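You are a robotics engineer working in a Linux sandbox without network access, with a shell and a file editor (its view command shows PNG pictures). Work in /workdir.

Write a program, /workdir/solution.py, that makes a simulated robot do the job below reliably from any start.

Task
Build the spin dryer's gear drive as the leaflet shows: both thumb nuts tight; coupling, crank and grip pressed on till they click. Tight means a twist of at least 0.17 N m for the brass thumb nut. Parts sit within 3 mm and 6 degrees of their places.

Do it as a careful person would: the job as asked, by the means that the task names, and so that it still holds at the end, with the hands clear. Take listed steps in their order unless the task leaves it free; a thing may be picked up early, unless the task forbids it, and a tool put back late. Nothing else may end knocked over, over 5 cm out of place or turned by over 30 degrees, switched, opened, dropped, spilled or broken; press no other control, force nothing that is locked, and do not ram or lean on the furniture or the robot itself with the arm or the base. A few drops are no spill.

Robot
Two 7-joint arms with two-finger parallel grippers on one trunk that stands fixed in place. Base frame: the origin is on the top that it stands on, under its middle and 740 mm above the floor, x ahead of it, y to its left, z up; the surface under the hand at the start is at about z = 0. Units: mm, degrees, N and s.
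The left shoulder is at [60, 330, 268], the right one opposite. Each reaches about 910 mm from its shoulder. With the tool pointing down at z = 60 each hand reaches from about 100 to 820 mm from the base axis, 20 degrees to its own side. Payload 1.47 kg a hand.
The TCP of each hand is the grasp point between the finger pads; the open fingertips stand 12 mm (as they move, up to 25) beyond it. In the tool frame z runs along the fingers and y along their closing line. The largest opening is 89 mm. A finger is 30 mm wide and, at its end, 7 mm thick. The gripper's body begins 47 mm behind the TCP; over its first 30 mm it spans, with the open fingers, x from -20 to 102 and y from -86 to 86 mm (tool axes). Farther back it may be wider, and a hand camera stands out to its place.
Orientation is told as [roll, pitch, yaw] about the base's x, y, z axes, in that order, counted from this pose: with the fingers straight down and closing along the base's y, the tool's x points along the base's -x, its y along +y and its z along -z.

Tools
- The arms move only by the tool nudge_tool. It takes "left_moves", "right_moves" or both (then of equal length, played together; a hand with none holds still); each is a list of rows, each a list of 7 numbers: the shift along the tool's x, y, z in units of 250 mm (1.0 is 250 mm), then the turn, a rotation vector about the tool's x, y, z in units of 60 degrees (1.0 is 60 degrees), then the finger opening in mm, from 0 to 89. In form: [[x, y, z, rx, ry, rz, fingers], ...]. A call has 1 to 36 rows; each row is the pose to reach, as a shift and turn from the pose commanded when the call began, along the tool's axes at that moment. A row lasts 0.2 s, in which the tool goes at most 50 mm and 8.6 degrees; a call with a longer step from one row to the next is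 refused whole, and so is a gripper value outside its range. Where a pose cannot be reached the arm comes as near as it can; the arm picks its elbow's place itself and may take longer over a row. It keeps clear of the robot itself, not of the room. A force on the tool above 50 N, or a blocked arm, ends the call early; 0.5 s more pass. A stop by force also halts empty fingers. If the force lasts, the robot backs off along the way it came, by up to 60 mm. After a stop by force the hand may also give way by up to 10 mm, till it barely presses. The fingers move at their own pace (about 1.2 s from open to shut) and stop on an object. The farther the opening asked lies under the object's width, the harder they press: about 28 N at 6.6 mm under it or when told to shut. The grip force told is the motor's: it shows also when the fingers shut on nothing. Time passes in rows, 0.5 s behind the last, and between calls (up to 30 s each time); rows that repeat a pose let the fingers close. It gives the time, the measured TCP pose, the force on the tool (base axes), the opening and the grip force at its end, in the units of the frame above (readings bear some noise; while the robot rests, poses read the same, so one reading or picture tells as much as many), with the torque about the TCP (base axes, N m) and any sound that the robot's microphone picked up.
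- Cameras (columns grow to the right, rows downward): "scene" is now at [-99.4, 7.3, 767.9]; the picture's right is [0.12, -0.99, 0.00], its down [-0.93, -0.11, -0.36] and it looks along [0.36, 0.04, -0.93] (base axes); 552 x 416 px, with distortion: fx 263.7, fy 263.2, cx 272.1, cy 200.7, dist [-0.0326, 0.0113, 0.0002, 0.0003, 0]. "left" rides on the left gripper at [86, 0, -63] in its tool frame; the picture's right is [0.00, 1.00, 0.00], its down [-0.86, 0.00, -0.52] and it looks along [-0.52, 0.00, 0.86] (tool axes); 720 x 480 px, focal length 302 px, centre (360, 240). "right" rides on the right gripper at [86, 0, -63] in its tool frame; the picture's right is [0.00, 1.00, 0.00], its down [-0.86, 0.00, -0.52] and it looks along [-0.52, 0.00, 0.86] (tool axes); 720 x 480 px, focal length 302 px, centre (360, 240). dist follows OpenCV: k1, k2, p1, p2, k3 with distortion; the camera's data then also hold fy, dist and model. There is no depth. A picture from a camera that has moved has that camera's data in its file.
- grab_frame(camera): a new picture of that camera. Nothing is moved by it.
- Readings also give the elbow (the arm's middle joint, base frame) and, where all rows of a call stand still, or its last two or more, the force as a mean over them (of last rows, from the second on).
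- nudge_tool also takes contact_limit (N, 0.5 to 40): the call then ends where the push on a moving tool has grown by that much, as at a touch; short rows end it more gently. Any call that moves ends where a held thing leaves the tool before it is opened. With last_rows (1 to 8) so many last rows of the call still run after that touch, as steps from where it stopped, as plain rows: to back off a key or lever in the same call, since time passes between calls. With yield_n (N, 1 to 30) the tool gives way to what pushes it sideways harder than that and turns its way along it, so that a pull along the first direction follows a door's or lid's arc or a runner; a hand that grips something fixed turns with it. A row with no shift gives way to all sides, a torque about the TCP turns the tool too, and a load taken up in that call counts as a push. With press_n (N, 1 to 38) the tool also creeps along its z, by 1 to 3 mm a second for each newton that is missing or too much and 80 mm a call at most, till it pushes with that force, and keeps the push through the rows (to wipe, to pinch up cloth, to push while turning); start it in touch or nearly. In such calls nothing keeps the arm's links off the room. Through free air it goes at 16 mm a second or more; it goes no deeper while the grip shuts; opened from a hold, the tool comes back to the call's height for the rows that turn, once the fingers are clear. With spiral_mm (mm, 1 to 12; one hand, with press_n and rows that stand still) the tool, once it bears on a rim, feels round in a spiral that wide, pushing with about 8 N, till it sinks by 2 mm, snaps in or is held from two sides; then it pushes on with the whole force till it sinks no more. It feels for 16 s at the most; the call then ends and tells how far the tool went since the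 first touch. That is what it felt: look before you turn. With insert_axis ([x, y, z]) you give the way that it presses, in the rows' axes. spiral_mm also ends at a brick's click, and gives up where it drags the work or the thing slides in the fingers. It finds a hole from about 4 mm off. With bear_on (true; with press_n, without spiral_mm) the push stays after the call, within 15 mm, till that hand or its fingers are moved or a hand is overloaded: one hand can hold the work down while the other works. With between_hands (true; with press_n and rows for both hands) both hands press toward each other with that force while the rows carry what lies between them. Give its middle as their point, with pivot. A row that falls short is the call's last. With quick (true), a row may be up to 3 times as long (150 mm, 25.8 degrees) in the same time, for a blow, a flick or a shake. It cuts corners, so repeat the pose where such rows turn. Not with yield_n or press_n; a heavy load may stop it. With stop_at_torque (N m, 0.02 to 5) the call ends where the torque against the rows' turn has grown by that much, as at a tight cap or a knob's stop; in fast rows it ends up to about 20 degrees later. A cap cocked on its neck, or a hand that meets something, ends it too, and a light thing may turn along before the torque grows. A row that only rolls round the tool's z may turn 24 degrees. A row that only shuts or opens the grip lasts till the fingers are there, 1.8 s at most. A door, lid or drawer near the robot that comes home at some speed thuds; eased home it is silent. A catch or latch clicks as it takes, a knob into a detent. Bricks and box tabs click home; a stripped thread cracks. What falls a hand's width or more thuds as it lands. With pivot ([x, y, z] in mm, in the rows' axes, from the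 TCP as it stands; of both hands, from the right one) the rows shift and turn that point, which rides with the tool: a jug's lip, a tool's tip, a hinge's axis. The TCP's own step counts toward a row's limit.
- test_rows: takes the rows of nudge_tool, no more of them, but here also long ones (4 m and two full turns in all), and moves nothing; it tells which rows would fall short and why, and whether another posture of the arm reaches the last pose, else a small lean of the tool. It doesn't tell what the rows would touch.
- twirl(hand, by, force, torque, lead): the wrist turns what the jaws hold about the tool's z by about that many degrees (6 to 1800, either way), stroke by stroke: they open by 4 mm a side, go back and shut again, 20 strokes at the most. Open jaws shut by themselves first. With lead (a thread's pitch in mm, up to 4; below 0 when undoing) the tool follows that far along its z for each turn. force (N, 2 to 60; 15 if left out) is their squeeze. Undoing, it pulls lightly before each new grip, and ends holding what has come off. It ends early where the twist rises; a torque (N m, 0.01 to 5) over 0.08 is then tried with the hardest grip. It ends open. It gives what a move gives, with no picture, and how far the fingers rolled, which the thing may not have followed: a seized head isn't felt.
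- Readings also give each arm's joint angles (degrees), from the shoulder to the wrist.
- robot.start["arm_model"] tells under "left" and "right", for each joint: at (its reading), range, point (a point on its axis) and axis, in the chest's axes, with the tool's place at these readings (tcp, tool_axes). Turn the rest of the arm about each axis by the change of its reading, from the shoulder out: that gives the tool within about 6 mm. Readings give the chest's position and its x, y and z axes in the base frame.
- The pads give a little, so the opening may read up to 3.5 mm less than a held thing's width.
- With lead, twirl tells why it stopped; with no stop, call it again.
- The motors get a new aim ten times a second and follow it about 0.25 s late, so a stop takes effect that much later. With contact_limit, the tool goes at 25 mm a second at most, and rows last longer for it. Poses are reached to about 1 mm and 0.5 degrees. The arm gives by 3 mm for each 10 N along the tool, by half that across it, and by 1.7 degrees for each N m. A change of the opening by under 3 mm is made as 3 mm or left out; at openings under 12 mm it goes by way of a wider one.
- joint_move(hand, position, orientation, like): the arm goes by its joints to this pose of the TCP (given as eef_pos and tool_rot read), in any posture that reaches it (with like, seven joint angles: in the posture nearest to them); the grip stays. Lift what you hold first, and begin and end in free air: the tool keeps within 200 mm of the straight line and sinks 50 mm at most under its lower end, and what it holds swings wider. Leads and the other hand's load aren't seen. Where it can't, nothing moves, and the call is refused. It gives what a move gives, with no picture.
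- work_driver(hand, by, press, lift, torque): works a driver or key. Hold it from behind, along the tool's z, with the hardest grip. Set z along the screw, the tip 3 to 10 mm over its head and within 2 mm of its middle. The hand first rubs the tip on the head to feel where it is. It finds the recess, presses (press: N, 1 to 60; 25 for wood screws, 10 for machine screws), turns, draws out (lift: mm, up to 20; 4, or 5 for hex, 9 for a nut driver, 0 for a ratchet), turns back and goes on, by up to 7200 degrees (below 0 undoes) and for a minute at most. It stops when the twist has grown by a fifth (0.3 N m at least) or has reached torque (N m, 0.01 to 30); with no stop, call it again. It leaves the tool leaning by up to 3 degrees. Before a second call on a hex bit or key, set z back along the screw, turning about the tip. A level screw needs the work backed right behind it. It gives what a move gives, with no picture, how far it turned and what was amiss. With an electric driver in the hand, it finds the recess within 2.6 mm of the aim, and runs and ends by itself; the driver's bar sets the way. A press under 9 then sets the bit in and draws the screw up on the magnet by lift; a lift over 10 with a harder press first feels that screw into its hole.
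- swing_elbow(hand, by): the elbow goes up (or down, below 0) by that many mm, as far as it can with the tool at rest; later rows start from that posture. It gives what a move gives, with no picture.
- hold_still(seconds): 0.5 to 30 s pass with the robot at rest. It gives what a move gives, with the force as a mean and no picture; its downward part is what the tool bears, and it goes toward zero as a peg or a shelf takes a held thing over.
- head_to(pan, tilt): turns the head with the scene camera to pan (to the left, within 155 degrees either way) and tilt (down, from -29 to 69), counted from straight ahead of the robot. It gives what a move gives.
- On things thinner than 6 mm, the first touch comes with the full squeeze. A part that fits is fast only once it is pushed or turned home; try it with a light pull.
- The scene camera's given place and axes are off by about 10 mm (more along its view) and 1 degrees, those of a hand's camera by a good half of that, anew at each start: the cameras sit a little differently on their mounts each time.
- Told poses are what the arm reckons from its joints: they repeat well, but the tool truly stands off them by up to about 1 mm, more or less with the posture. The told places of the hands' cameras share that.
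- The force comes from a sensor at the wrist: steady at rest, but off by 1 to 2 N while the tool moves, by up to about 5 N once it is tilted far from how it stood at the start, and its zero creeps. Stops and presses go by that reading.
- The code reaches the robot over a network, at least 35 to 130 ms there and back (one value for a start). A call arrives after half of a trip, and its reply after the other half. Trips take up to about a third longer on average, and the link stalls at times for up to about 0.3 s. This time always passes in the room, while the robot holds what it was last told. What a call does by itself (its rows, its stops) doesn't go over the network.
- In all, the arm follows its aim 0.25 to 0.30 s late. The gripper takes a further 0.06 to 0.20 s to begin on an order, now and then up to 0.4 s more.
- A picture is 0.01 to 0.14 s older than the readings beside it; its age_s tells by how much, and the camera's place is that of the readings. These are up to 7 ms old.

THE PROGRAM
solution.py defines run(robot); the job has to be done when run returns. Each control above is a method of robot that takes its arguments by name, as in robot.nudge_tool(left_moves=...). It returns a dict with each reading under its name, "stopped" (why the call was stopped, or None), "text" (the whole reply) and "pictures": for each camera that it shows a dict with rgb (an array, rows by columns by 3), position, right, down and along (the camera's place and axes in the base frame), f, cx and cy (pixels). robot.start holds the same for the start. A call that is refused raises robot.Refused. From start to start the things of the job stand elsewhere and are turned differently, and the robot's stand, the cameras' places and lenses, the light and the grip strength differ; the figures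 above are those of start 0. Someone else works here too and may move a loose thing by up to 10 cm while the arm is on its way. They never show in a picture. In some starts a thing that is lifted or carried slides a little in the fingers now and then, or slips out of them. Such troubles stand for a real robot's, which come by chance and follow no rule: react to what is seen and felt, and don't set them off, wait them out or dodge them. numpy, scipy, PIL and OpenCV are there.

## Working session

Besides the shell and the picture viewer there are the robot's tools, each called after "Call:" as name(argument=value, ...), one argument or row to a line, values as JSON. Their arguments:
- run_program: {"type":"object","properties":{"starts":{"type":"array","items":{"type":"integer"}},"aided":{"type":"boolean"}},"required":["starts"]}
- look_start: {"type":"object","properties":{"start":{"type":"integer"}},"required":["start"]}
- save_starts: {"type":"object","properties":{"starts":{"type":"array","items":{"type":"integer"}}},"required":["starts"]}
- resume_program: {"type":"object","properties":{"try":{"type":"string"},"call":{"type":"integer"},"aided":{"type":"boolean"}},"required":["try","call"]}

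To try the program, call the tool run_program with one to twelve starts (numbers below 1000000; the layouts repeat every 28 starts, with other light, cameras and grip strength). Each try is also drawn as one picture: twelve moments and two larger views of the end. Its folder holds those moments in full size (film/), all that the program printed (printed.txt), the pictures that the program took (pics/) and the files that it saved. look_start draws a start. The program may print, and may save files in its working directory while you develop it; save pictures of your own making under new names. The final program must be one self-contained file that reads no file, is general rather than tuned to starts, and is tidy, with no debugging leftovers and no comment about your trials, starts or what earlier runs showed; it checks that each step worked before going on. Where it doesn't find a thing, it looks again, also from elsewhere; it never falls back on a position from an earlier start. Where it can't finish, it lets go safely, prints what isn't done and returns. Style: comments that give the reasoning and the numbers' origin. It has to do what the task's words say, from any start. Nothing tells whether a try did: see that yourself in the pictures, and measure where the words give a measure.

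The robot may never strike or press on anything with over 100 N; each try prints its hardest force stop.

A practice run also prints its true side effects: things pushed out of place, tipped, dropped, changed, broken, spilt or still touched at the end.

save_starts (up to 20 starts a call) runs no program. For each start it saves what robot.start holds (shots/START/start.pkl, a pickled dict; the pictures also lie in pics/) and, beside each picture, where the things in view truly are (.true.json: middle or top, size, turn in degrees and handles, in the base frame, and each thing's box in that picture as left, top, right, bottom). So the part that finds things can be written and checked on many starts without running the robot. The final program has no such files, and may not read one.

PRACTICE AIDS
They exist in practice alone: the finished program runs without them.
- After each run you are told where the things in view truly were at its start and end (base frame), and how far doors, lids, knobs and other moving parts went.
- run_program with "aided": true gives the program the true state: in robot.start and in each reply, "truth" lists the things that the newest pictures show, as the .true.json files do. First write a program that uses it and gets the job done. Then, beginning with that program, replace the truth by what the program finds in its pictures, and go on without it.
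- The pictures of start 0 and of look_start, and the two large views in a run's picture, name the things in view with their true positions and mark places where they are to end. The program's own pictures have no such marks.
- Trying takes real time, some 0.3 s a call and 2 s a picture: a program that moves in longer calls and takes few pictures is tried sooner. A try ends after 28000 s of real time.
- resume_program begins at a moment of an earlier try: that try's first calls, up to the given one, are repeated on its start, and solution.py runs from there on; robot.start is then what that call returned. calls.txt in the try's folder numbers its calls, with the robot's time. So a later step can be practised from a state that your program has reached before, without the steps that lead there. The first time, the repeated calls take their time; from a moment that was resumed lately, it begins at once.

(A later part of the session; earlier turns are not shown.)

Call:
run_program(
  starts=[228,229,230,231,232,233,234,235,236,237,238,239],
)

```text
start 228: the program ran to its end; ended at 936 s after 496 calls; force stops 0; side effects: none; picture: runs/054_start228/film.png
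truly, at the start (base frame, mm): red pinion middle [446.0, 369.0, 28.0], turned 42.0 degrees; white double gear middle [231.0, 366.0, 16.0], turned 25.0 degrees; black spacer middle [290.0, 500.0, 7.0], turned 34.0 degrees; yellow crank gear middle [400.0, 487.0, 31.0], turned -23.0 degrees; silver bridge plate middle [463.0, -4.0, 18.0], turned -60.0 degrees; brass thumb nut middle [238.0, 120.0, 7.0], turned 34.0 degrees; brass thumb nut middle [214.0, -64.0, 7.0], turned 106.0 degrees; green coupling middle [389.0, 166.0, 8.0], turned 68.0 degrees; grey crank middle [206.0, 218.0, 11.0], turned 7.0 degrees; black crank grip middle [87.0, -112.0, 11.0], turned -95.0 degrees; bridge rest middle [464.0, -6.0, 7.0], turned -60.0 degrees; gear drive leaflet middle [640.0, 313.0, 133.0], turned -87.0 degrees; yellow spares bin middle [425.0, 812.0, 35.0], turned -93.0 degrees
truly, at the end (base frame, mm): red pinion middle [318.0, 220.0, 40.0], turned 72.0 degrees; white double gear middle [321.0, 253.0, 28.0], turned 90.0 degrees; yellow crank gear middle [324.0, 290.0, 54.0], turned 144.0 degrees; silver bridge plate middle [322.0, 259.0, 48.0], turned -96.0 degrees; brass thumb nut middle [330.0, 347.0, 58.0], turned 77.0 degrees; brass thumb nut middle [313.0, 172.0, 58.0], turned -62.0 degrees; green coupling middle [318.0, 220.0, 68.0], turned 72.0 degrees; grey crank middle [327.0, 321.0, 93.0], turned -96.0 degrees; black crank grip middle [331.0, 353.0, 104.0], turned -6.0 degrees; gear drive leaflet middle [640.0, 313.0, 133.0], turned -87.0 degrees; bridge rest middle [464.0, -6.0, 7.0], turned -60.0 degrees; yellow spares bin middle [547.0, -315.0, 35.0], turned -95.0 degrees
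the white double gear is not where it was
the black crank grip lies otherwise than it seemed
The gear drive is built.

start 229: the program ran to its end; ended at 1170 s after 573 calls; force stops 0; side effects: none; picture: runs/054_start229/film.png
truly, at the start (base frame, mm): red pinion middle [438.0, -415.0, 28.0], turned -49.0 degrees; white double gear middle [300.0, -89.0, 16.0], turned -114.0 degrees; black spacer middle [146.0, -248.0, 7.0], turned 68.0 degrees; yellow crank gear middle [150.0, -18.0, 31.0], turned 109.0 degrees; silver bridge plate middle [354.0, -552.0, 18.0], turned -95.0 degrees; brass thumb nut middle [440.0, -124.0, 7.0], turned -138.0 degrees; brass thumb nut middle [259.0, -549.0, 7.0], turned 97.0 degrees; green coupling middle [257.0, -440.0, 8.0], turned 117.0 degrees; grey crank middle [277.0, -191.0, 11.0], turned 1.0 degrees; black crank grip middle [389.0, -366.0, 11.0], turned 173.0 degrees; bridge rest middle [354.0, -554.0, 7.0], turned -95.0 degrees; gear drive leaflet middle [617.0, -417.0, 133.0], turned -96.0 degrees; yellow spares bin middle [368.0, 259.0, 35.0], turned -87.0 degrees; yellow spares bin middle [588.0, 251.0, 35.0], turned -92.0 degrees
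truly, at the end (base frame, mm): white double gear middle [321.0, -307.0, 28.0], turned 149.0 degrees; yellow crank gear middle [321.0, -270.0, 54.0], turned 149.0 degrees; silver bridge plate middle [321.0, -300.0, 48.0], turned -90.0 degrees; brass thumb nut middle [321.0, -213.0, 58.0], turned -116.0 degrees; brass thumb nut middle [321.0, -389.0, 58.0], turned -123.0 degrees; green coupling middle [322.0, -340.0, 67.0], turned 89.0 degrees; grey crank middle [321.0, -238.0, 92.0], turned -92.0 degrees; black crank grip middle [322.0, -206.0, 103.0], turned -4.0 degrees; gear drive leaflet middle [617.0, -417.0, 133.0], turned -96.0 degrees; bridge rest middle [353.0, -554.0, 7.0], turned -95.0 degrees; yellow spares bin middle [588.0, 251.0, 35.0], turned -92.0 degrees
the left arm finds no free way
The gear drive is built.

start 230: the program ran to its end; ended at 1292 s after 678 calls; force stops 0; side effects: none; picture: runs/054_start230/film.png
truly, at the start (base frame, mm): red pinion middle [395.0, -112.0, 28.0], turned 104.0 degrees; white double gear middle [28.0, -88.0, 16.0], turned 80.0 degrees; black spacer middle [77.0, 112.0, 7.0], turned 45.0 degrees; yellow crank gear middle [274.0, 232.0, 31.0], turned 157.0 degrees; silver bridge plate middle [352.0, -272.0, 18.0], turned -98.0 degrees; brass thumb nut middle [236.0, -315.0, 7.0], turned 0.0 degrees; brass thumb nut middle [489.0, -273.0, 7.0], turned 137.0 degrees; green coupling middle [206.0, -76.0, 8.0], turned -167.0 degrees; grey crank middle [386.0, -3.0, 11.0], turned -166.0 degrees; black crank grip middle [142.0, -230.0, 11.0], turned -10.0 degrees; gear drive leaflet middle [561.0, 28.0, 133.0], turned -71.0 degrees; bridge rest middle [352.0, -274.0, 7.0], turned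 -98.0 degrees; yellow spares bin middle [483.0, -601.0, 35.0], turned -82.0 degrees; yellow spares bin middle [692.0, -530.0, 35.0], turned -76.0 degrees
truly, at the end (base frame, mm): red pinion middle [301.0, -99.0, 40.0], turned -141.0 degrees; white double gear middle [294.0, -67.0, 28.0], turned -167.0 degrees; yellow crank gear middle [284.0, -30.0, 54.0], turned 46.0 degrees; silver bridge plate middle [292.0, -60.0, 48.0], turned -77.0 degrees; brass thumb nut middle [312.0, -146.0, 58.0], turned 86.0 degrees; brass thumb nut middle [271.0, 25.0, 59.0], turned 105.0 degrees; green coupling middle [301.0, -99.0, 68.0], turned -177.0 degrees; grey crank middle [276.0, 0.0, 92.0], turned -74.0 degrees; black crank grip middle [267.0, 31.0, 103.0], turned -168.0 degrees; gear drive leaflet middle [567.0, 27.0, 133.0], turned -72.0 degrees; bridge rest middle [352.0, -274.0, 7.0], turned -98.0 degrees; yellow spares bin middle [426.0, 537.0, 35.0], turned -79.0 degrees
the left arm did not get there: stopped (left hand): the held thing left the tool; the commanded pose is now the measured one
the white double gear slipped out of the fingers
the grey crank is not where it was
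the left arm did not get there: stopped (left hand): the held thing left the tool; the commanded pose is now the measured one
the grey crank slipped out of the fingers
the right arm finds no free way
The gear drive is built.

start 231: the program ran to its end; ended at 1079 s after 540 calls; force stops 0; side effects: none; picture: runs/054_start231/film.png
truly, at the start (base frame, mm): red pinion middle [453.0, -376.0, 28.0], turned 99.0 degrees; white double gear middle [187.0, -297.0, 16.0], turned 117.0 degrees; black spacer middle [256.0, -160.0, 7.0], turned 86.0 degrees; yellow crank gear middle [332.0, -124.0, 31.0], turned 112.0 degrees; silver bridge plate middle [352.0, -523.0, 18.0], turned -81.0 degrees; brass thumb nut middle [440.0, -297.0, 7.0], turned 103.0 degrees; brass thumb nut middle [227.0, -487.0, 7.0], turned -173.0 degrees; green coupling middle [387.0, -653.0, 8.0], turned -91.0 degrees; grey crank middle [217.0, -414.0, 11.0], turned 173.0 degrees; black crank grip middle [128.0, -476.0, 11.0], turned 50.0 degrees
truly, at the end (base frame, mm): white double gear middle [314.0, -309.0, 28.0], turned 101.0 degrees; yellow crank gear middle [311.0, -272.0, 54.0], turned -87.0 degrees; silver bridge plate middle [313.0, -303.0, 48.0], turned -85.0 degrees; brass thumb nut middle [307.0, -214.0, 58.0], turned -15.0 degrees; brass thumb nut middle [320.0, -390.0, 58.0], turned -113.0 degrees; green coupling middle [316.0, -342.0, 67.0], turned 125.0 degrees; grey crank middle [308.0, -242.0, 93.0], turned -87.0 degrees; black crank grip middle [306.0, -210.0, 105.0], turned 93.0 degrees; gear drive leaflet middle [605.0, -403.0, 133.0], turned -90.0 degrees; bridge rest middle [352.0, -526.0, 7.0], turned -81.0 degrees; yellow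 spares bin middle [543.0, 266.0, 35.0], turned -88.0 degrees
the black crank grip lies otherwise than it seemed
The gear drive is built.

start 232: the program ran to its end; ended at 1157 s after 635 calls; force stops 0; side effects: none; picture: runs/054_start232/film.png
truly, at the start (base frame, mm): red pinion middle [315.0, -53.0, 28.0], turned 169.0 degrees; white double gear middle [163.0, -172.0, 16.0], turned -6.0 degrees; black spacer middle [259.0, -133.0, 7.0], turned -90.0 degrees; yellow crank gear middle [209.0, -9.0, 31.0], turned 87.0 degrees; silver bridge plate middle [425.0, -512.0, 18.0], turned -79.0 degrees; brass thumb nut middle [438.0, -217.0, 7.0], turned 67.0 degrees; brass thumb nut middle [219.0, -275.0, 7.0], turned -42.0 degrees; green coupling middle [504.0, -490.0, 8.0], turned -13.0 degrees; grey crank middle [209.0, -444.0, 11.0], turned 45.0 degrees; black crank grip middle [259.0, -337.0, 11.0], turned 123.0 degrees; bridge rest middle [425.0, -514.0, 7.0], turned -79.0 degrees; gear drive leaflet middle [645.0, -299.0, 133.0], turned -84.0 degrees; yellow spares bin middle [501.0, -819.0, 35.0], turned -84.0 degrees
truly, at the end (base frame, mm): white double gear middle [333.0, -278.0, 28.0], turned 178.0 degrees; yellow crank gear middle [326.0, -241.0, 54.0], turned 44.0 degrees; silver bridge plate middle [332.0, -271.0, 48.0], turned -79.0 degrees; brass thumb nut middle [315.0, -185.0, 58.0], turned 81.0 degrees; brass thumb nut middle [349.0, -358.0, 58.0], turned -29.0 degrees; green coupling middle [340.0, -310.0, 67.0], turned -116.0 degrees; grey crank middle [320.0, -210.0, 92.0], turned -78.0 degrees; black crank grip middle [313.0, -179.0, 103.0], turned 165.0 degrees; yellow spares bin middle [490.0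, 321.0, 35.0], turned -81.0 degrees; gear drive leaflet middle [645.0, -299.0, 133.0], turned -84.0 degrees; bridge rest middle [425.0, -514.0, 7.0], turned -79.0 degrees; yellow spares bin middle [273.0, 288.0, 35.0], turned -76.0 degrees
the yellow crank gear is not where it was
the silver bridge plate slipped out of the fingers
the right arm did not get there: stopped (right hand): the held thing left the tool; the commanded pose is now the measured one
the black crank grip slipped out of the fingers
the black crank grip slipped out of the fingers
the right arm did not get there: stopped (right hand): the held thing left the tool; the commanded pose is now the measured one
the black crank grip slipped out of the fingers
The gear drive is built.

start 233: the program ran to its end; ended at 1421 s after 725 calls; force stops 0; side effects: none; picture: runs/054_start233/film.png
truly, at the start (base frame, mm): red pinion middle [262.0, -372.0, 28.0], turned -16.0 degrees; white double gear middle [154.0, -92.0, 16.0], turned -147.0 degrees; black spacer middle [399.0, -270.0, 7.0], turned 6.0 degrees; yellow crank gear middle [321.0, -51.0, 31.0], turned -40.0 degrees; silver bridge plate middle [345.0, -508.0, 18.0], turned -83.0 degrees; brass thumb nut middle [218.0, -322.0, 7.0], turned 52.0 degrees; brass thumb nut middle [251.0, -552.0, 7.0], turned 134.0 degrees; green coupling middle [370.0, -656.0, 8.0], turned 66.0 degrees; grey crank middle [188.0, -406.0, 11.0], turned -138.0 degrees; black crank grip middle [398.0, -346.0, 11.0], turned 108.0 degrees; gear drive leaflet middle [599.0, -296.0, 133.0], turned -74.0 degrees; yellow spares bin middle [296.0, 291.0, 35.0], turned -81.0 degrees
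truly, at the end (base frame, mm): red pinion middle [307.0, -311.0, 40.0], turned -26.0 degrees; white double gear middle [303.0, -278.0, 28.0], turned -13.0 degrees; yellow crank gear middle [300.0, -241.0, 54.0], turned -20.0 degrees; silver bridge plate middle [303.0, -272.0, 48.0], turned -85.0 degrees; brass thumb nut middle [294.0, -184.0, 58.0], turned -5.0 degrees; brass thumb nut middle [312.0, -359.0, 58.0], turned 111.0 degrees; green coupling middle [307.0, -311.0, 68.0], turned 22.0 degrees; grey crank middle [298.0, -211.0, 93.0], turned -85.0 degrees; black crank grip middle [295.0, -179.0, 105.0], turned 88.0 degrees; bridge rest middle [346.0, -511.0, 7.0], turned -83.0 degrees; gear drive leaflet middle [590.0, -302.0, 133.0], turned -72.0 degrees
the left arm did not get there: stopped (left hand): the held thing left the tool; the commanded pose is now the measured one
the black spacer slipped out of the fingers
the right arm did not get there: stopped (right hand): the held thing left the tool; the commanded pose is now the measured one
the yellow crank gear slipped out of the fingers
the black crank grip lies otherwise than it seemed
The gear drive is built.

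start 234: the program ran to its end; ended at 1063 s after 577 calls; force stops 0; side effects: none; picture: runs/054_start234/film.png
truly, at the start (base frame, mm): red pinion middle [210.0, 269.0, 28.0], turned -87.0 degrees; white double gear middle [345.0, 128.0, 16.0], turned -82.0 degrees; black spacer middle [218.0, -164.0, 7.0], turned -145.0 degrees; yellow crank gear middle [202.0, 201.0, 31.0], turned 18.0 degrees; silver bridge plate middle [252.0, -290.0, 18.0], turned -96.0 degrees; brass thumb nut middle [391.0, -108.0, 7.0], turned 70.0 degrees; brass thumb nut middle [138.0, 116.0, 7.0], turned 87.0 degrees; green coupling middle [164.0, -370.0, 8.0], turned 168.0 degrees; grey crank middle [59.0, -114.0, 11.0], turned -26.0 degrees; black crank grip middle [152.0, 60.0, 11.0], turned -115.0 degrees; gear drive leaflet middle [545.0, -105.0, 133.0], turned -104.0 degrees; bridge rest middle [252.0, -292.0, 7.0], turned -96.0 degrees
truly, at the end (base frame, mm): white double gear middle [229.0, -19.0, 28.0], turned 115.0 degrees; yellow crank gear middle [234.0, 17.0, 54.0], turned 143.0 degrees; silver bridge plate middle [230.0, -14.0, 48.0], turned -98.0 degrees; brass thumb nut middle [242.0, 74.0, 59.0], turned 2.0 degrees; brass thumb nut middle [218.0, -100.0, 58.0], turned 49.0 degrees; green coupling middle [224.0, -53.0, 67.0], turned -46.0 degrees; grey crank middle [238.0, 47.0, 93.0], turned -97.0 degrees; black crank grip middle [241.0, 79.0, 105.0], turned 26.0 degrees; gear drive leaflet middle [545.0, -105.0, 133.0], turned -104.0 degrees; bridge rest middle [252.0, -293.0, 7.0], turned -96.0 degrees
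the yellow crank gear is not where it was
the left hand did not get there: out of reach
The gear drive is built.

start 235: the program ran to its end; ended at 948 s after 511 calls; force stops 0; side effects: none; picture: runs/054_start235/film.png
truly, at the start (base frame, mm): red pinion middle [382.0, -377.0, 28.0], turned -57.0 degrees; white double gear middle [175.0, -173.0, 16.0], turned -175.0 degrees; black spacer middle [273.0, -127.0, 7.0], turned -138.0 degrees; yellow crank gear middle [334.0, -28.0, 31.0], turned 134.0 degrees; silver bridge plate middle [316.0, -519.0, 18.0], turned -87.0 degrees; brass thumb nut middle [384.0, -218.0, 7.0], turned -153.0 degrees; brass thumb nut middle [190.0, -393.0, 7.0], turned 21.0 degrees; green coupling middle [205.0, -546.0, 8.0], turned 32.0 degrees; grey crank middle [30.0, -546.0, 11.0], turned 47.0 degrees; black crank grip middle [417.0, -299.0, 11.0], turned -118.0 degrees; gear drive leaflet middle [590.0, -194.0, 133.0], turned -95.0 degrees
truly, at the end (base frame, mm): red pinion middle [297.0, -310.0, 40.0], turned 33.0 degrees; white double gear middle [294.0, -277.0, 28.0], turned 166.0 degrees; black spacer middle [291.0, -240.0, 17.0], turned -102.0 degrees; yellow crank gear middle [291.0, -239.0, 54.0], turned -21.0 degrees; silver bridge plate middle [293.0, -270.0, 48.0], turned -85.0 degrees; brass thumb nut middle [286.0, -182.0, 58.0], turned -113.0 degrees; brass thumb nut middle [300.0, -358.0, 58.0], turned -104.0 degrees; green coupling middle [297.0, -310.0, 68.0], turned -163.0 degrees; grey crank middle [289.0, -207.0, 92.0], turned -86.0 degrees; black crank grip middle [287.0, -175.0, 103.0], turned 78.0 degrees; gear drive leaflet middle [590.0, -194.0, 133.0], turned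 -95.0 degrees; bridge rest middle [316.0, -522.0, 7.0], turned -87.0 degrees; yellow spares bin middle [517.0, 300.0, 35.0], turned -87.0 degrees
the black crank grip lies otherwise than it seemed
The gear drive is built.

start 236: the program ran to its end; ended at 1391 s after 712 calls; force stops 0; side effects: none; picture: runs/054_start236/film.png
truly, at the start (base frame, mm): red pinion middle [225.0, -163.0, 28.0], turned -145.0 degrees; white double gear middle [337.0, -106.0, 16.0], turned 156.0 degrees; black spacer middle [408.0, -216.0, 7.0], turned -13.0 degrees; yellow crank gear middle [212.0, -26.0, 31.0], turned -113.0 degrees; silver bridge plate middle [356.0, -493.0, 18.0], turned -88.0 degrees; brass thumb nut middle [184.0, -342.0, 7.0], turned -140.0 degrees; brass thumb nut middle [421.0, -267.0, 7.0], turned 1.0 degrees; green coupling middle [388.0, -351.0, 8.0], turned 143.0 degrees; grey crank middle [206.0, -544.0, 11.0], turned -48.0 degrees; black crank grip middle [152.0, -190.0, 11.0], turned 122.0 degrees; bridge rest middle [356.0, -496.0, 7.0], turned -88.0 degrees; gear drive leaflet middle [585.0, -284.0, 133.0], turned -99.0 degrees
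truly, at the end (base frame, mm): red pinion middle [295.0, -309.0, 40.0], turned 57.0 degrees; white double gear middle [299.0, -276.0, 28.0], turned 127.0 degrees; yellow crank gear middle [305.0, -240.0, 54.0], turned -35.0 degrees; silver bridge plate middle [300.0, -270.0, 48.0], turned -98.0 degrees; brass thumb nut middle [313.0, -183.0, 58.0], turned -16.0 degrees; brass thumb nut middle [288.0, -357.0, 58.0], turned 141.0 degrees; green coupling middle [295.0, -309.0, 67.0], turned 167.0 degrees; grey crank middle [310.0, -209.0, 93.0], turned -100.0 degrees; black crank grip middle [316.0, -177.0, 104.0], turned 99.0 degrees; yellow spares bin middle [647.0, 236.0, 35.0], turned -100.0 degrees; gear drive leaflet middle [585.0, -284.0, 133.0], turned -99.0 degrees; yellow spares bin middle [431.0, 277.0, 35.0], turned -95.0 degrees; bridge rest middle [357.0, -496.0, 7.0], turned -88.0 degrees
the red pinion slipped out of the fingers
the right arm did not get there: stopped (right hand): the held thing left the tool; the commanded pose is now the measured one
the red pinion slipped out of the fingers
the right arm did not get there: stopped (right hand): the held thing left the tool; the commanded pose is now the measured one
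the grey crank slipped out of the fingers
the right arm did not get there: stopped (right hand): the held thing left the tool; the commanded pose is now the measured one
the black crank grip slipped out of the fingers
the left arm finds no free way
The gear drive is built.

start 237: the program ran to its end; ended at 1164 s after 634 calls; force stops 0; side effects: none; picture: runs/054_start237/film.png
truly, at the start (base frame, mm): red pinion middle [250.0, -37.0, 28.0], turned -111.0 degrees; white double gear middle [161.0, -28.0, 16.0], turned 156.0 degrees; black spacer middle [202.0, -117.0, 7.0], turned -12.0 degrees; yellow crank gear middle [187.0, -208.0, 31.0], turned -95.0 degrees; silver bridge plate middle [339.0, -507.0, 18.0], turned -112.0 degrees; brass thumb nut middle [32.0, -461.0, 7.0], turned 59.0 degrees; brass thumb nut middle [212.0, -461.0, 7.0], turned -89.0 degrees; green coupling middle [207.0, -298.0, 8.0], turned -171.0 degrees; grey crank middle [472.0, -517.0, 11.0], turned -177.0 degrees; black crank grip middle [142.0, -394.0, 11.0], turned -167.0 degrees; gear drive leaflet middle [586.0, -150.0, 133.0], turned -83.0 degrees; yellow spares bin middle [356.0, -797.0, 35.0], turned -96.0 degrees
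truly, at the end (base frame, mm): red pinion middle [301.0, -267.0, 40.0], turned -15.0 degrees; white double gear middle [302.0, -233.0, 28.0], turned -110.0 degrees; yellow crank gear middle [302.0, -196.0, 54.0], turned 88.0 degrees; silver bridge plate middle [302.0, -226.0, 48.0], turned -91.0 degrees; brass thumb nut middle [301.0, -315.0, 58.0], turned 15.0 degrees; brass thumb nut middle [303.0, -139.0, 58.0], turned -84.0 degrees; green coupling middle [301.0, -267.0, 67.0], turned -80.0 degrees; grey crank middle [302.0, -164.0, 92.0], turned -90.0 degrees; black crank grip middle [303.0, -132.0, 103.0], turned -3.0 degrees; gear drive leaflet middle [586.0, -150.0, 133.0], turned -83.0 degrees; yellow spares bin middle [577.0, 320.0, 35.0], turned -93.0 degrees; yellow spares bin middle [357.0, 333.0, 35.0], turned -88.0 degrees; bridge rest middle [339.0, -509.0, 7.0], turned -113.0 degrees
the right arm did not get there: stopped (right hand): the held thing left the tool; the commanded pose is now the measured one
the grey crank slipped out of the fingers
the grey crank slipped out of the fingers
The gear drive is built.

start 238: the program ran to its end; ended at 1166 s after 623 calls; force stops 0; side effects: none; picture: runs/054_start238/film.png
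truly, at the start (base frame, mm): red pinion middle [367.0, -220.0, 28.0], turned -158.0 degrees; white double gear middle [232.0, -25.0, 16.0], turned 18.0 degrees; black spacer middle [332.0, -389.0, 7.0], turned 160.0 degrees; yellow crank gear middle [367.0, -65.0, 31.0], turned -78.0 degrees; silver bridge plate middle [397.0, -538.0, 18.0], turned -100.0 degrees; brass thumb nut middle [155.0, -505.0, 7.0], turned 53.0 degrees; brass thumb nut middle [419.0, -275.0, 7.0], turned 7.0 degrees; green coupling middle [173.0, -254.0, 8.0], turned -79.0 degrees; grey crank middle [243.0, -496.0, 11.0], turned 31.0 degrees; black crank grip middle [184.0, -598.0, 11.0], turned -99.0 degrees; gear drive leaflet middle [589.0, -147.0, 133.0], turned -89.0 degrees; yellow spares bin middle [345.0, -829.0, 35.0], turned -95.0 degrees; yellow spares bin middle [548.0, 292.0, 35.0], turned -92.0 degrees; yellow spares bin middle [328.0, 300.0, 35.0], turned -87.0 degrees
truly, at the end (base frame, mm): red pinion middle [282.0, -300.0, 40.0], turned 9.0 degrees; white double gear middle [282.0, -266.0, 28.0], turned 131.0 degrees; yellow crank gear middle [281.0, -229.0, 54.0], turned -31.0 degrees; silver bridge plate middle [282.0, -259.0, 48.0], turned -90.0 degrees; brass thumb nut middle [281.0, -172.0, 59.0], turned -3.0 degrees; brass thumb nut middle [282.0, -348.0, 58.0], turned 70.0 degrees; green coupling middle [282.0, -300.0, 68.0], turned -97.0 degrees; grey crank middle [282.0, -197.0, 92.0], turned -91.0 degrees; black crank grip middle [283.0, -165.0, 103.0], turned -105.0 degrees; bridge rest middle [397.0, -541.0, 7.0], turned -100.0 degrees; gear drive leaflet middle [589.0, -147.0, 133.0], turned -89.0 degrees
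The gear drive is built.

start 239: the program ran to its end; ended at 1259 s after 671 calls; force stops 0; side effects: none; picture: runs/054_start239/film.png
truly, at the start (base frame, mm): red pinion middle [60.0, -65.0, 28.0], turned 105.0 degrees; white double gear middle [155.0, -41.0, 16.0], turned -80.0 degrees; black spacer middle [185.0, 128.0, 7.0], turned 46.0 degrees; yellow crank gear middle [237.0, 48.0, 31.0], turned -58.0 degrees; silver bridge plate middle [308.0, -445.0, 18.0], turned -94.0 degrees; brass thumb nut middle [333.0, -267.0, 7.0], turned 125.0 degrees; brass thumb nut middle [222.0, -345.0, 7.0], turned -7.0 degrees; green coupling middle [151.0, -133.0, 8.0], turned 123.0 degrees; grey crank middle [37.0, -147.0, 11.0], turned -117.0 degrees; black crank grip middle [335.0, -165.0, 11.0], turned -149.0 degrees; gear drive leaflet middle [513.0, -247.0, 133.0], turned -99.0 degrees; bridge rest middle [308.0, -448.0, 7.0], turned -94.0 degrees; yellow spares bin middle [480.0, -733.0, 35.0], turned -93.0 degrees; yellow spares bin middle [259.0, -736.0, 35.0], turned -99.0 degrees
truly, at the end (base frame, mm): white double gear middle [242.0, -169.0, 28.0], turned -75.0 degrees; yellow crank gear middle [245.0, -132.0, 54.0], turned 89.0 degrees; silver bridge plate middle [242.0, -162.0, 48.0], turned -95.0 degrees; brass thumb nut middle [249.0, -75.0, 58.0], turned -63.0 degrees; brass thumb nut middle [236.0, -251.0, 58.0], turned -9.0 degrees; green coupling middle [240.0, -202.0, 67.0], turned 77.0 degrees; grey crank middle [247.0, -100.0, 92.0], turned -95.0 degrees; black crank grip middle [250.0, -68.0, 103.0], turned -171.0 degrees; gear drive leaflet middle [513.0, -247.0, 133.0], turned -99.0 degrees; yellow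 spares bin middle [553.0, 365.0, 35.0], turned -96.0 degrees; bridge rest middle [294.0, -443.0, 7.0], turned -100.0 degrees
the right arm did not get there: stopped (right hand): the held thing left the tool; the commanded pose is now the measured one
the silver bridge plate slipped out of the fingers
the right hand did not get there: out of reach
the silver bridge plate lies otherwise than it seemed
the grey crank slipped out of the fingers
The gear drive is built.
```

```bash
cd /workdir; ls dev | tr '\n' ' '; head -c 1500 runs/054_start233/calls.txt; ls runs/054_start233 runs/054_start233/pics | head -30; grep -l leaflet dev/*.py
```

```text
bases.pkl build.sh cal0.pkl cal1.pkl cov0.py cov1.py cov2.py crop.py dr.py draw.py dv.py e_head.py ed.py ex1.py ex2.py ex3.py ex4.py ex5.py fv.py g1.py g10.py g11.py g12.py g13.py g14.py g16.py g17.py g18.py g19.py g2.py g20.py g21.py g22.py g22s.py g23.py g24.py g25.py g3.py g30.py g31.py g32.py g33.py g34.py g35.py g36.py g37.py g4.py g5.py g6.py g7.py g8.py g9.py geo1.py geo2.py geo3.py geo4.py geo5.py geo6.py hull.pkl k1.py k2.py kin0.py lib0.py looks.py m.py m2.py m3.py m4.py m5.py m6.py m7.py m8.py m9.py mkviews.py mm.py mock.py mont.py mont0.png mont1.png mont2.png mp.py p1.py p10.py p2.py p3.py p4.py p4.sh p5.py p6.py p7.py p8.py p9.py pics.py r1.py r2.py r3.py r4.py replay.py resume.txt s1.py s2.py s3.py seg.sh skip.txt state.py sv.py sv2.py t1.py t2.py t3.py t4.py t5.py t6.py t7.py tr.sh trs.sh truth.py v.png v2.png v3.png vis0.py vw.py w.png w2.png x1.py x2.py x3.py x4.py x5.py x6.py x7.py x8.py x_common.py x_room0.py 1 2.5 s nudge_tool
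2 3.9 s nudge_tool
3 10.5 s joint_move
4 13.3 s joint_move
5 13.4 s grab_frame
6 20.6 s joint_move
7 20.8 s grab_frame
8 24.5 s joint_move
9 24.6 s grab_frame
10 30.8 s joint_move
11 35.2 s joint_move
12 35.3 s grab_frame
13 37.6 s grab_frame
14 41.6 s joint_move
15 43.7 s joint_move
16 45.9 s joint_move
17 46.1 s grab_frame
18 53.1 s joint_move
19 53.2 s grab_frame
20 58.0 s joint_move
21 58.1 s grab_frame
22 64.0 s joint_move
23 65.5 s joint_move
24 67.0 s joint_move
25 68.6 s joint_move
26 68.8 s grab_frame
27 72.7 s joint_move
28 75.5 s joint_move
29 75.7 s grab_frame
30 84.3 s nudge_tool
31 87.9 s joint_move
32 88.0 s grab_frame
33 93.3 s nudge_tool
34 93.5 s grab_frame
35 95.6 s nudge_tool
36 97.1 s nudge_tool
37 97.3 s grab_frame
38 99.2 s nudge_tool
39 101.4 s nudge_tool
40 104.1 s joint_move
41 105.2 s joint_move
42 106.2 s joint_move
43 107.2 s joint_move
44 108.3 s joint_move
45 109.2 s joint_move
46 110.2 s joint_move
47 111.2 s joint_move
48 112.3 s joint_move
49 113.6 s joint_move
50 114.8 s joint_move
51 115.8 s joint_move
52 116.8 s joint_move
53 117.8 s joint_move
54 121.5 s nudge_tool
55 121.7 s grab_frame
56 123.6 s nudge_tool
57 125.6 s nudge_tool
58 126.9 s nudge_tool
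59 129.2 s nudge_tool
60 131.5 s nudge_tool
61 135.1 s joint_move
62 135.2 s grab_frame
63 140.5 s nudge_tool
64 140.7 s grab_frame
65 142.9 s nudge_tool
66 144.4 s nudge_tool
67 144.5 s grab_frame
68 146.5 s nudge_tool
69 148.6 s nudge_tool
70 150.3 s joint_move
71 151.3 runs/054_start233:
calls.txt
film
film.png
pics
printed.txt
solution.py

runs/054_start233/pics:
000_left.json
000_left.png
000_right.json
000_right.png
000_scene.json
000_scene.png
006_left.json
006_left.png
009_left.json
009_left.png
011_right.json
011_right.png
015_left.json
015_left.png
016_scene.json
016_scene.png
021_right.json
021_right.png
024_left.json
024_left.png
026_right.json
dev/ex1.py
dev/mock.py
dev/truth.py
dev/x_room0.py
```

View /workdir/runs/054_start233/film.png

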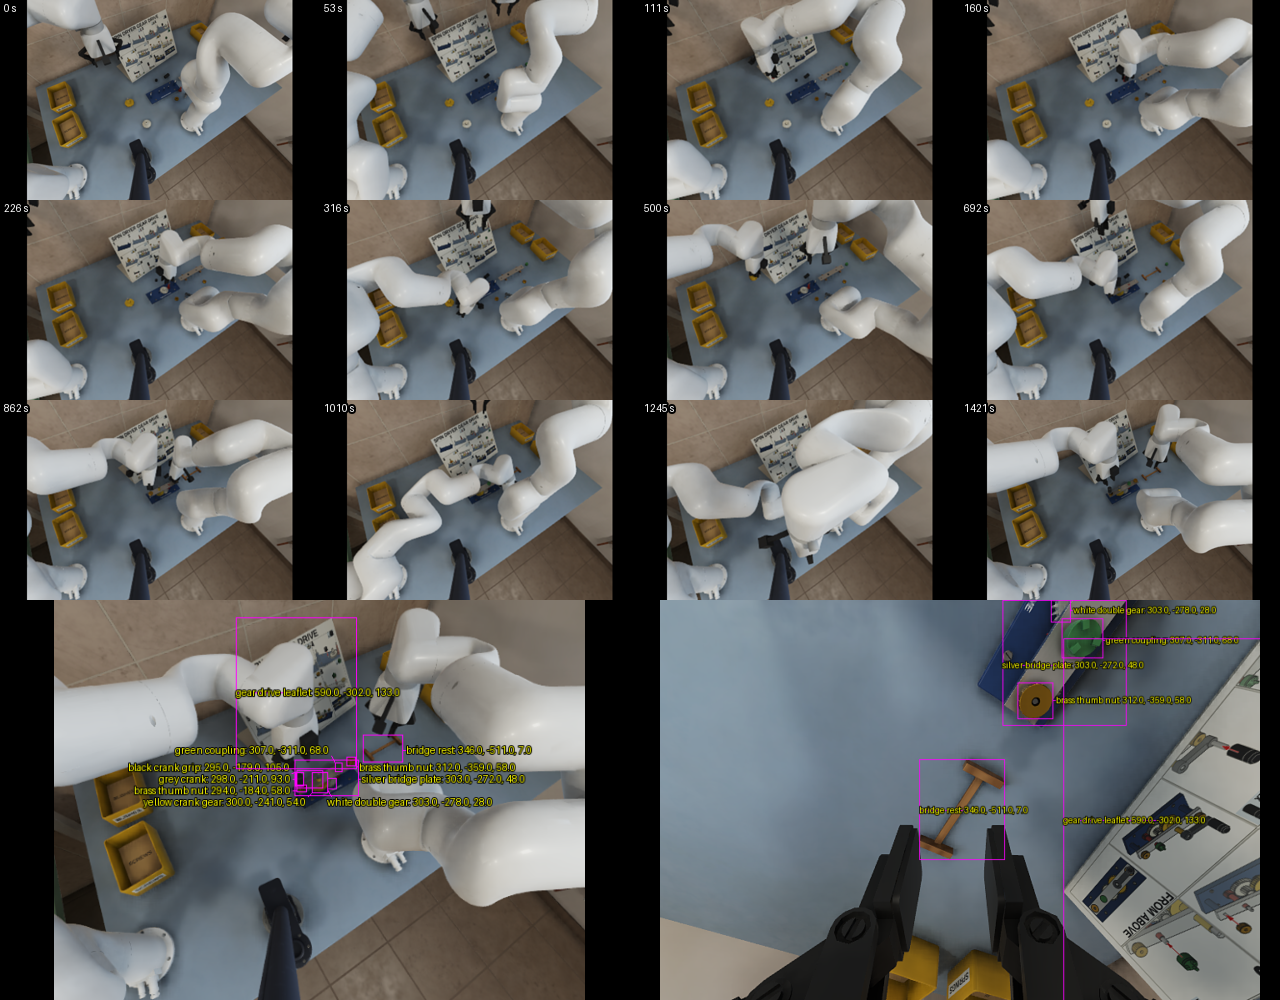

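```bash
cd /workdir && grep -n -i leaflet dev/mock.py dev/truth.py dev/x_room0.py | cut -c1-400; cat runs/054_start233/pics/006_left.json; echo; cat src/e_arm.py
```

```text
dev/mock.py:36:        if 'leaflet' in t['name']: b.room.height=np.maximum(b.room.height,np.where((abs(L[...,0])<220)&(L[...,1]>-105),np.clip((L[...,1]+110)*3.5,0,280),0))
dev/truth.py:8:SH={'red pinion':'pin','white double gear':'whi','black spacer':'spa','yellow crank gear':'yel','silver bridge plate':'bri','brass thumb nut':'nut','green coupling':'cou','grey crank':'cra','black crank grip':'gri','gear drive leaflet':'LEAF'}
dev/x_room0.py:22:            if 'leaflet' in t['name']: Room.bodies.append((Body(cores=[np.vstack([oblong(s[0],s[1],-s[2]),oblong(s[0],3,s[2])])]),T))
{"position": [467.5, -223.2, 393.7], "right": [0.0027, -1.0, 0.001], "down": [-0.8558, -0.0018, 0.5174], "along": [-0.5174, -0.0021, -0.8558], "f": 302.2, "cx": 360.0, "cy": 240.0, "age_s": 0.024}

# ---------------------------------------------------------------------------------------------
# The arms: kinematics, and balls that stand for their bulk
# ---------------------------------------------------------------------------------------------

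SHOULDER = {"left": np.array([60.0, 330, 268]), "right": np.array([60.0, -330, 268])}
SENSE = {"left": -1, "right": 1}  # the left arm counts joints 1, 3, 5 and 7 the other way round
# From each joint to the next with all readings at 0, and the joints' ranges (from arm_model).
LINKS = np.array([(0, 0, 0), (0, 0, 0), (52.5, 0, 293), (-77.5, 0, 342.5), (0, 0, 0), (-76, 0, 97),
                  (0, 0, 149.8)])
LOWEST = np.array([-175, -116, -175, -3, -175, -95, -175.0]) + 4
HIGHEST = np.array([175, 118, 175, 181, 175, 178, 175.0]) - 4
# (joint, x, y, z, radius) in the frame behind that joint, from the right arm's outline in the
# scene camera; the left arm is its mirror image. The last three balls are the wrist.
ARM_BALLS = np.array([(1, 0, -15, 0, 55), (1, 0, 78, 0, 55), (1, 0, 88, 65, 48), (1, 0, 75, 130, 52),
                      (1, 0, 0, 140, 58), (2, 15, 0, 215, 52), (3, 0, 0, 0, 58), (3, 0, -65, 0, 55),
                      (3, -38, -78, 65, 48), (3, -77.5, -62, 130, 52), (3, -77.5, 0, 140, 55),
                      (4, 0, -10, -130, 48), (4, 0, -62, -115, 45), (4, 0, -72, -55, 42),
                      (4, 0, -62, 0, 48), (5, 0, 0, 0, 52), (5, -76, 0, 0, 52), (5, -76, 0, 60, 45)])
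UPPER_ARM, WRIST = slice(0, 5), slice(len(ARM_BALLS) - 3, None)  # the latter with the hand
COLUMNS = {side: Body(cores=[np.vstack([drum(46, 0, 85, x + dx, y, 16) for dx in (-40, 17)] + [ring(48, 115, x, y, 16)]),
                             drum(51, 100, 200, x, y, 12), lathe([(51, 150), (65, 220), (65, 310), (40, 325)], x, y, 12)])
           for side, (x, y, _) in SHOULDER.items()}
# Their flanges, and the plugs at their backs.
FEET = [Body(cores=[drum(65, 0, 10, x, y, 16), box((x - 110, x), (y - 28, y + 28), (15, 60))]) for x, y, _ in SHOULDER.values()]
# The scene camera's post: foot, ball head, clamp plate and the rod that leans back.
POST = Body(cores=[drum(50, 0, 38, n=12), drum(34, 38, 92, n=12), box((-112, 78), (-30, 30), (90, 112)),
                   np.vstack([ring(18, 106, -10, n=8), ring(18, 800, -150, n=8)])])
STAND = [(body, np.eye(4)) for body in (POST, *COLUMNS.values(), *FEET)]


def frames(side, Q):
    """For postures Q: each joint's place, the axes behind it, and the tool's pose."""
    Q = np.radians(np.atleast_2d(Q))
    place, axes = np.tile(SHOULDER[side], (len(Q), 1)), np.tile(np.eye(3), (len(Q), 1, 1))
    places, all_axes = [], []
    for j in range(7):
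        about = np.array([0, 1, 0] if j % 2 else [0, 0, SENSE[side]])
        axes = axes @ Rotation.from_rotvec(Q[:, j, None] * about).as_matrix()
        places.append(place)
        all_axes.append(axes)
        place = place + axes @ LINKS[j]
    tool = np.tile(np.eye(4), (len(Q), 1, 1))
    tool[:, :3, :3], tool[:, :3, 3] = axes * [-1, -1, 1], place
    return np.stack(places, 1), np.stack(all_axes, 1), tool


def swing_to(side, points):
    """The first joint's reading with the arm towards these points."""
    return SENSE[side] * heading((points - SHOULDER[side]).T)


def postures(side, goals, like=None):
    """Postures for these tool poses, with the elbow up or like a given one, and which of them get there."""
    goals = np.reshape(goals, (-1, 4, 4))
    Q = np.tile([0.0, 10, 0, 115, 0, 55, 0], (len(goals), 1))
    Q[:, 0] = swing_to(side, goals[:, :3, 3] - 200 * goals[:, :3, 2])
    Q[:, 6] = wrap(Q[:, 0] - SENSE[side] * heading(goals[:, :2, 0].T))
    if like is not None:
        Q[:] = like
    willing = np.array([1, 1, 0.02, 1, 1, 1, 1])  # joint 3 would swing the elbow sideways
    for _ in range(40):
        places, axes, tool = frames(side, Q)
        miss = np.c_[(goals[:, :3, 3] - tool[:, :3, 3]) / 300,
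                     Rotation.from_matrix(goals[:, :3, :3] @ tool[:, :3, :3].swapaxes(1, 2)).as_rotvec()]
        A = np.where(np.arange(7)[:, None] % 2, axes[..., 1], SENSE[side] * axes[..., 2])
        J = np.concatenate([np.cross(A, tool[:, None, :3, 3] - places) / 300, A], 2)
        WJ = J * willing[:, None]
        step = np.degrees(WJ @ np.linalg.solve(J.swapaxes(1, 2) @ WJ + 1e-4 * np.eye(6), miss[..., None]))[..., 0]
        if np.abs(step).max() < 1e-3:
            break
        Q = np.clip(Q + step / np.maximum(1, np.abs(step).max(1, keepdims=True) / 15), LOWEST, HIGHEST)
    return Q, np.abs(miss).max(1) < 1e-3


def hand_balls(opening):
    """(x, y, z, radius) in the tool frame: fingertips, ribs, knuckles, body and camera."""
    half, tip = opening / 2, fingertip(opening)
    balls = [(x, s * (half + y), tip - back, r) for s in (1, -1) for xs, y, back, r in (
        ((-12, -4, 4, 12), 3.5, 4, 4), ((-12, 0, 12), 3.5, 13, 4), ((-8, 8), 6, 20, 8),
        ((-8, 8), 6, 34, 9), ((0,), 16, 56, 20)) for x in xs]
    balls += [(0, s * y, -72, 25) for s in (1, -1) for y in (15, max(half + 17, 40))]
    return np.array(balls + [(45, 0, -72, 22), (82, 0, -70, 23), (0, 0, -110, 48), (0, 0, -150, 45)], float)


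def arm_balls(side, Q, hand):
    """The middles (posture, ball, xyz) and the radii of the balls of an arm and its hand."""
    places, axes, tool = frames(side, Q)
    j = ARM_BALLS[:, 0].astype(int)
    arm = places[:, j] + np.einsum("nbij,bj->nbi", axes[:, j], ARM_BALLS[:, 1:4] * [1, SENSE[side], 1])
    hand_at = tool[:, None, :3, 3] + np.einsum("nij,bj->nbi", tool[:, :3, :3], hand[:, :3])
    return np.concatenate([arm, hand_at], 1), np.r_[ARM_BALLS[:, 4], hand[:, 3]]


class Trouble(Exception):
    """A step did not work."""


class Blocked(Trouble):
    """A hand did not get to where it was sent, or found no hold there."""


class Arm:
    """One arm's controls, in poses of the base frame."""

    def __init__(self, robot, side):
        self.robot, self.side = robot, side
        self.clicked = False  # whether a click was heard since this was last reset
        self.read(robot.start)
        self.asked = 89.0  # the opening last asked for
        self.load = None  # (part, its pose in the tool frame)
        self.came_from = self.joints  # the posture in which its last leg through the room began
        self.clear_z = None  # while the hand is down at its work: the height that it came from
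        self.told_camera = inv(self.pose) @ told_pose(robot.start["pictures"][side])
        self.camera = self.told_camera  # the camera's true pose in the tool frame, once calibrated
        self.trust = 0.0  # how well the fingers' outline bore that pose out

    def read(self, reply):
        self.pose = shift(*reply[self.side + "_eef_pos"])
        self.pose[:3, :3] = Rotation.from_euler("xyz", reply[self.side + "_tool_rot"], degrees=True).as_matrix()
        self.pose = self.pose @ TOOL_DOWN
        self.joints = np.array(reply[self.side + "_joint angles"], float)
        self.opening = reply[self.side + "_grip_width"]
        self.force = np.array(reply[self.side + "_force"], float)
        self.torque = np.array(reply[self.side + "_wrist_torque"], float)
        self.stopped = reply["stopped"]
        heard = [line for line in reply["text"].splitlines() if line.startswith("heard")]
        self.clicked |= any(word in line for line in heard for word in ("snap", "click"))

    def play(self, poses, openings=None, **options):
        """One row for each pose; the fingers stay as asked, or take these openings."""
        openings = openings or [self.asked] * len(poses)
        steps = [inv(self.pose) @ T for T in poses]
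        rows = [np.r_[D[:3, 3] / 250, turn_of(D) / 60, opening].round(6).tolist()
                for D, opening in zip(steps, openings)]
        self.asked = openings[-1]
        self.read(self.robot.nudge_tool(**{self.side + "_moves": rows}, **options))

    def line(self, goal, mm=25.0, degrees=8.0, **options):
        """Go straight to goal, with at most these steps a row, and come to rest."""
        D = inv(self.pose) @ goal
        n = int(np.clip(np.ceil(max(norm(D[:3, 3]) / mm, norm(turn_of(D)) / degrees)), 1, 33))
        shares = [(k + 1) / n for k in range(n)] + [1, 1]
        self.play([self.pose @ shift(*s * D[:3, 3]) @ turn(*s * turn_of(D)) for s in shares], **options)

    def go(self, goal, **options):
        """The same, where nothing ought to be in the way."""
        self.line(goal, **options)
        if self.stopped or self.off(goal):
            raise Blocked(f"the {self.side} hand did not get there: {self.stopped or 'out of reach'}")

    def set_fingers(self, opening):
        self.play([self.pose], [opening])

    def joint_move(self, q):
        goal = frames(self.side, q)[2][0]
        angles = Rotation.from_matrix((goal @ TOOL_DOWN)[:3, :3]).as_euler("xyz", degrees=True)
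        self.read(self.robot.joint_move(hand=self.side, position=goal[:3, 3].tolist(),
                                        orientation=angles.tolist(), like=q.tolist()))

    def push(self, most, farthest):
        """From a touch, press down with up to that force till it clicks or has gone that far; then ease off.

        The arm gives by 0.3 mm/N along the tool and 0.15 across. It also bends sideways under a push,
        which would cock the part or turn the crank, so each step gives way to the side force and
        takes back half of the drift.
        A held part is rocked about its foot as well: that takes the friction out of the fit, which
        is about half of the force needed.
        """
        start, free, aim = self.pose, self.force, np.zeros(3)
        for _ in range(18):
            load = self.force - free
            if self.clicked or start[2, 3] - self.pose[2, 3] > farthest or (load[2] > most - 2 and not self.load):
                break
            step = np.r_[np.clip(0.2 * load[:2] + (start - self.pose)[:2, 3] / 2, -1.5, 1.5), -min(0.3 * (most - load[2]), 2.5)]
            goal, rocking = shift(*step) @ self.pose, []
            if self.load and load[2] > most - 6:
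                foot = shift(*self.load[1][:3, 3])
                rocking = [goal @ foot @ turn(x=4 * np.sin(k * np.pi / 4)) @ inv(foot) for k in range(1, 16)]
            self.play(rocking + [goal] * 2)
            if self.stopped:
                return
            aim += step
        self.play([shift(*(self.pose - start)[:3, 3] - aim) @ self.pose] * 2)

    def tighten(self, by, torque):
        """Turn a nut on by that many degrees at the most; the twist that it took, if it stopped."""
        self.read(self.robot.twirl(hand=self.side, by=float(by), torque=torque, lead=1.0))
        self.asked = self.opening
        slipped_at = re.search(r"at about ([\d.]+) N m", self.stopped or "")
        return float(slipped_at[1]) if slipped_at else torque * ("torque asked" in (self.stopped or ""))

    def trace(self, q):
        """Lead the tool along the way that the joints would take to q."""
        n = int(np.abs(q - self.joints).sum() / 3) + 2
        poses = list(frames(self.side, np.linspace(self.joints, q, n))[2][1:])
        for k in range(0, len(poses), 18):
            self.play(poses[k:k + 18])
            if self.stopped or self.off(poses[k:k + 18][-1]):
                return

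    def off(self, goal):
        """Whether the tool has stayed clearly short of goal."""
        miss = inv(self.pose) @ goal
        return norm(miss[:3, 3]) > 4 or norm(turn_of(miss)) > 3

    def look(self, picture=None):
        picture = picture or self.robot.grab_frame(camera=self.side)["pictures"][self.side]
        if self.trust < 0.92 and not self.load:
            self.calibrate(View(picture, self.told_camera))
        tool = told_pose(picture) @ inv(self.told_camera)
        view = View(picture, tool @ self.camera, [(fingers(self.opening), tool)])
        view.tool = tool
        return view

    def calibrate(self, view):
        """Find where the camera truly sits from the outline of the fingers in its picture."""
        body = fingers(self.opening)
        # Its told place is off by about 5 mm and half a degree, which is more than one fit finds.
        guesses = [self.told_camera @ inv(self.camera)] + [shift(*at) for at in box(*[(-6, 6)] * 3)]
        for guess in guesses:
            T = view.fit(body, guess, [5, 5, 5, 0.5, 0.5, 0.5], self.told_camera, reach=30)
            if view.match(body, T) > self.trust:
                self.camera, self.trust = inv(T) @ self.told_camera, view.match(body, T)
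            if self.trust > 0.88:
                break
```

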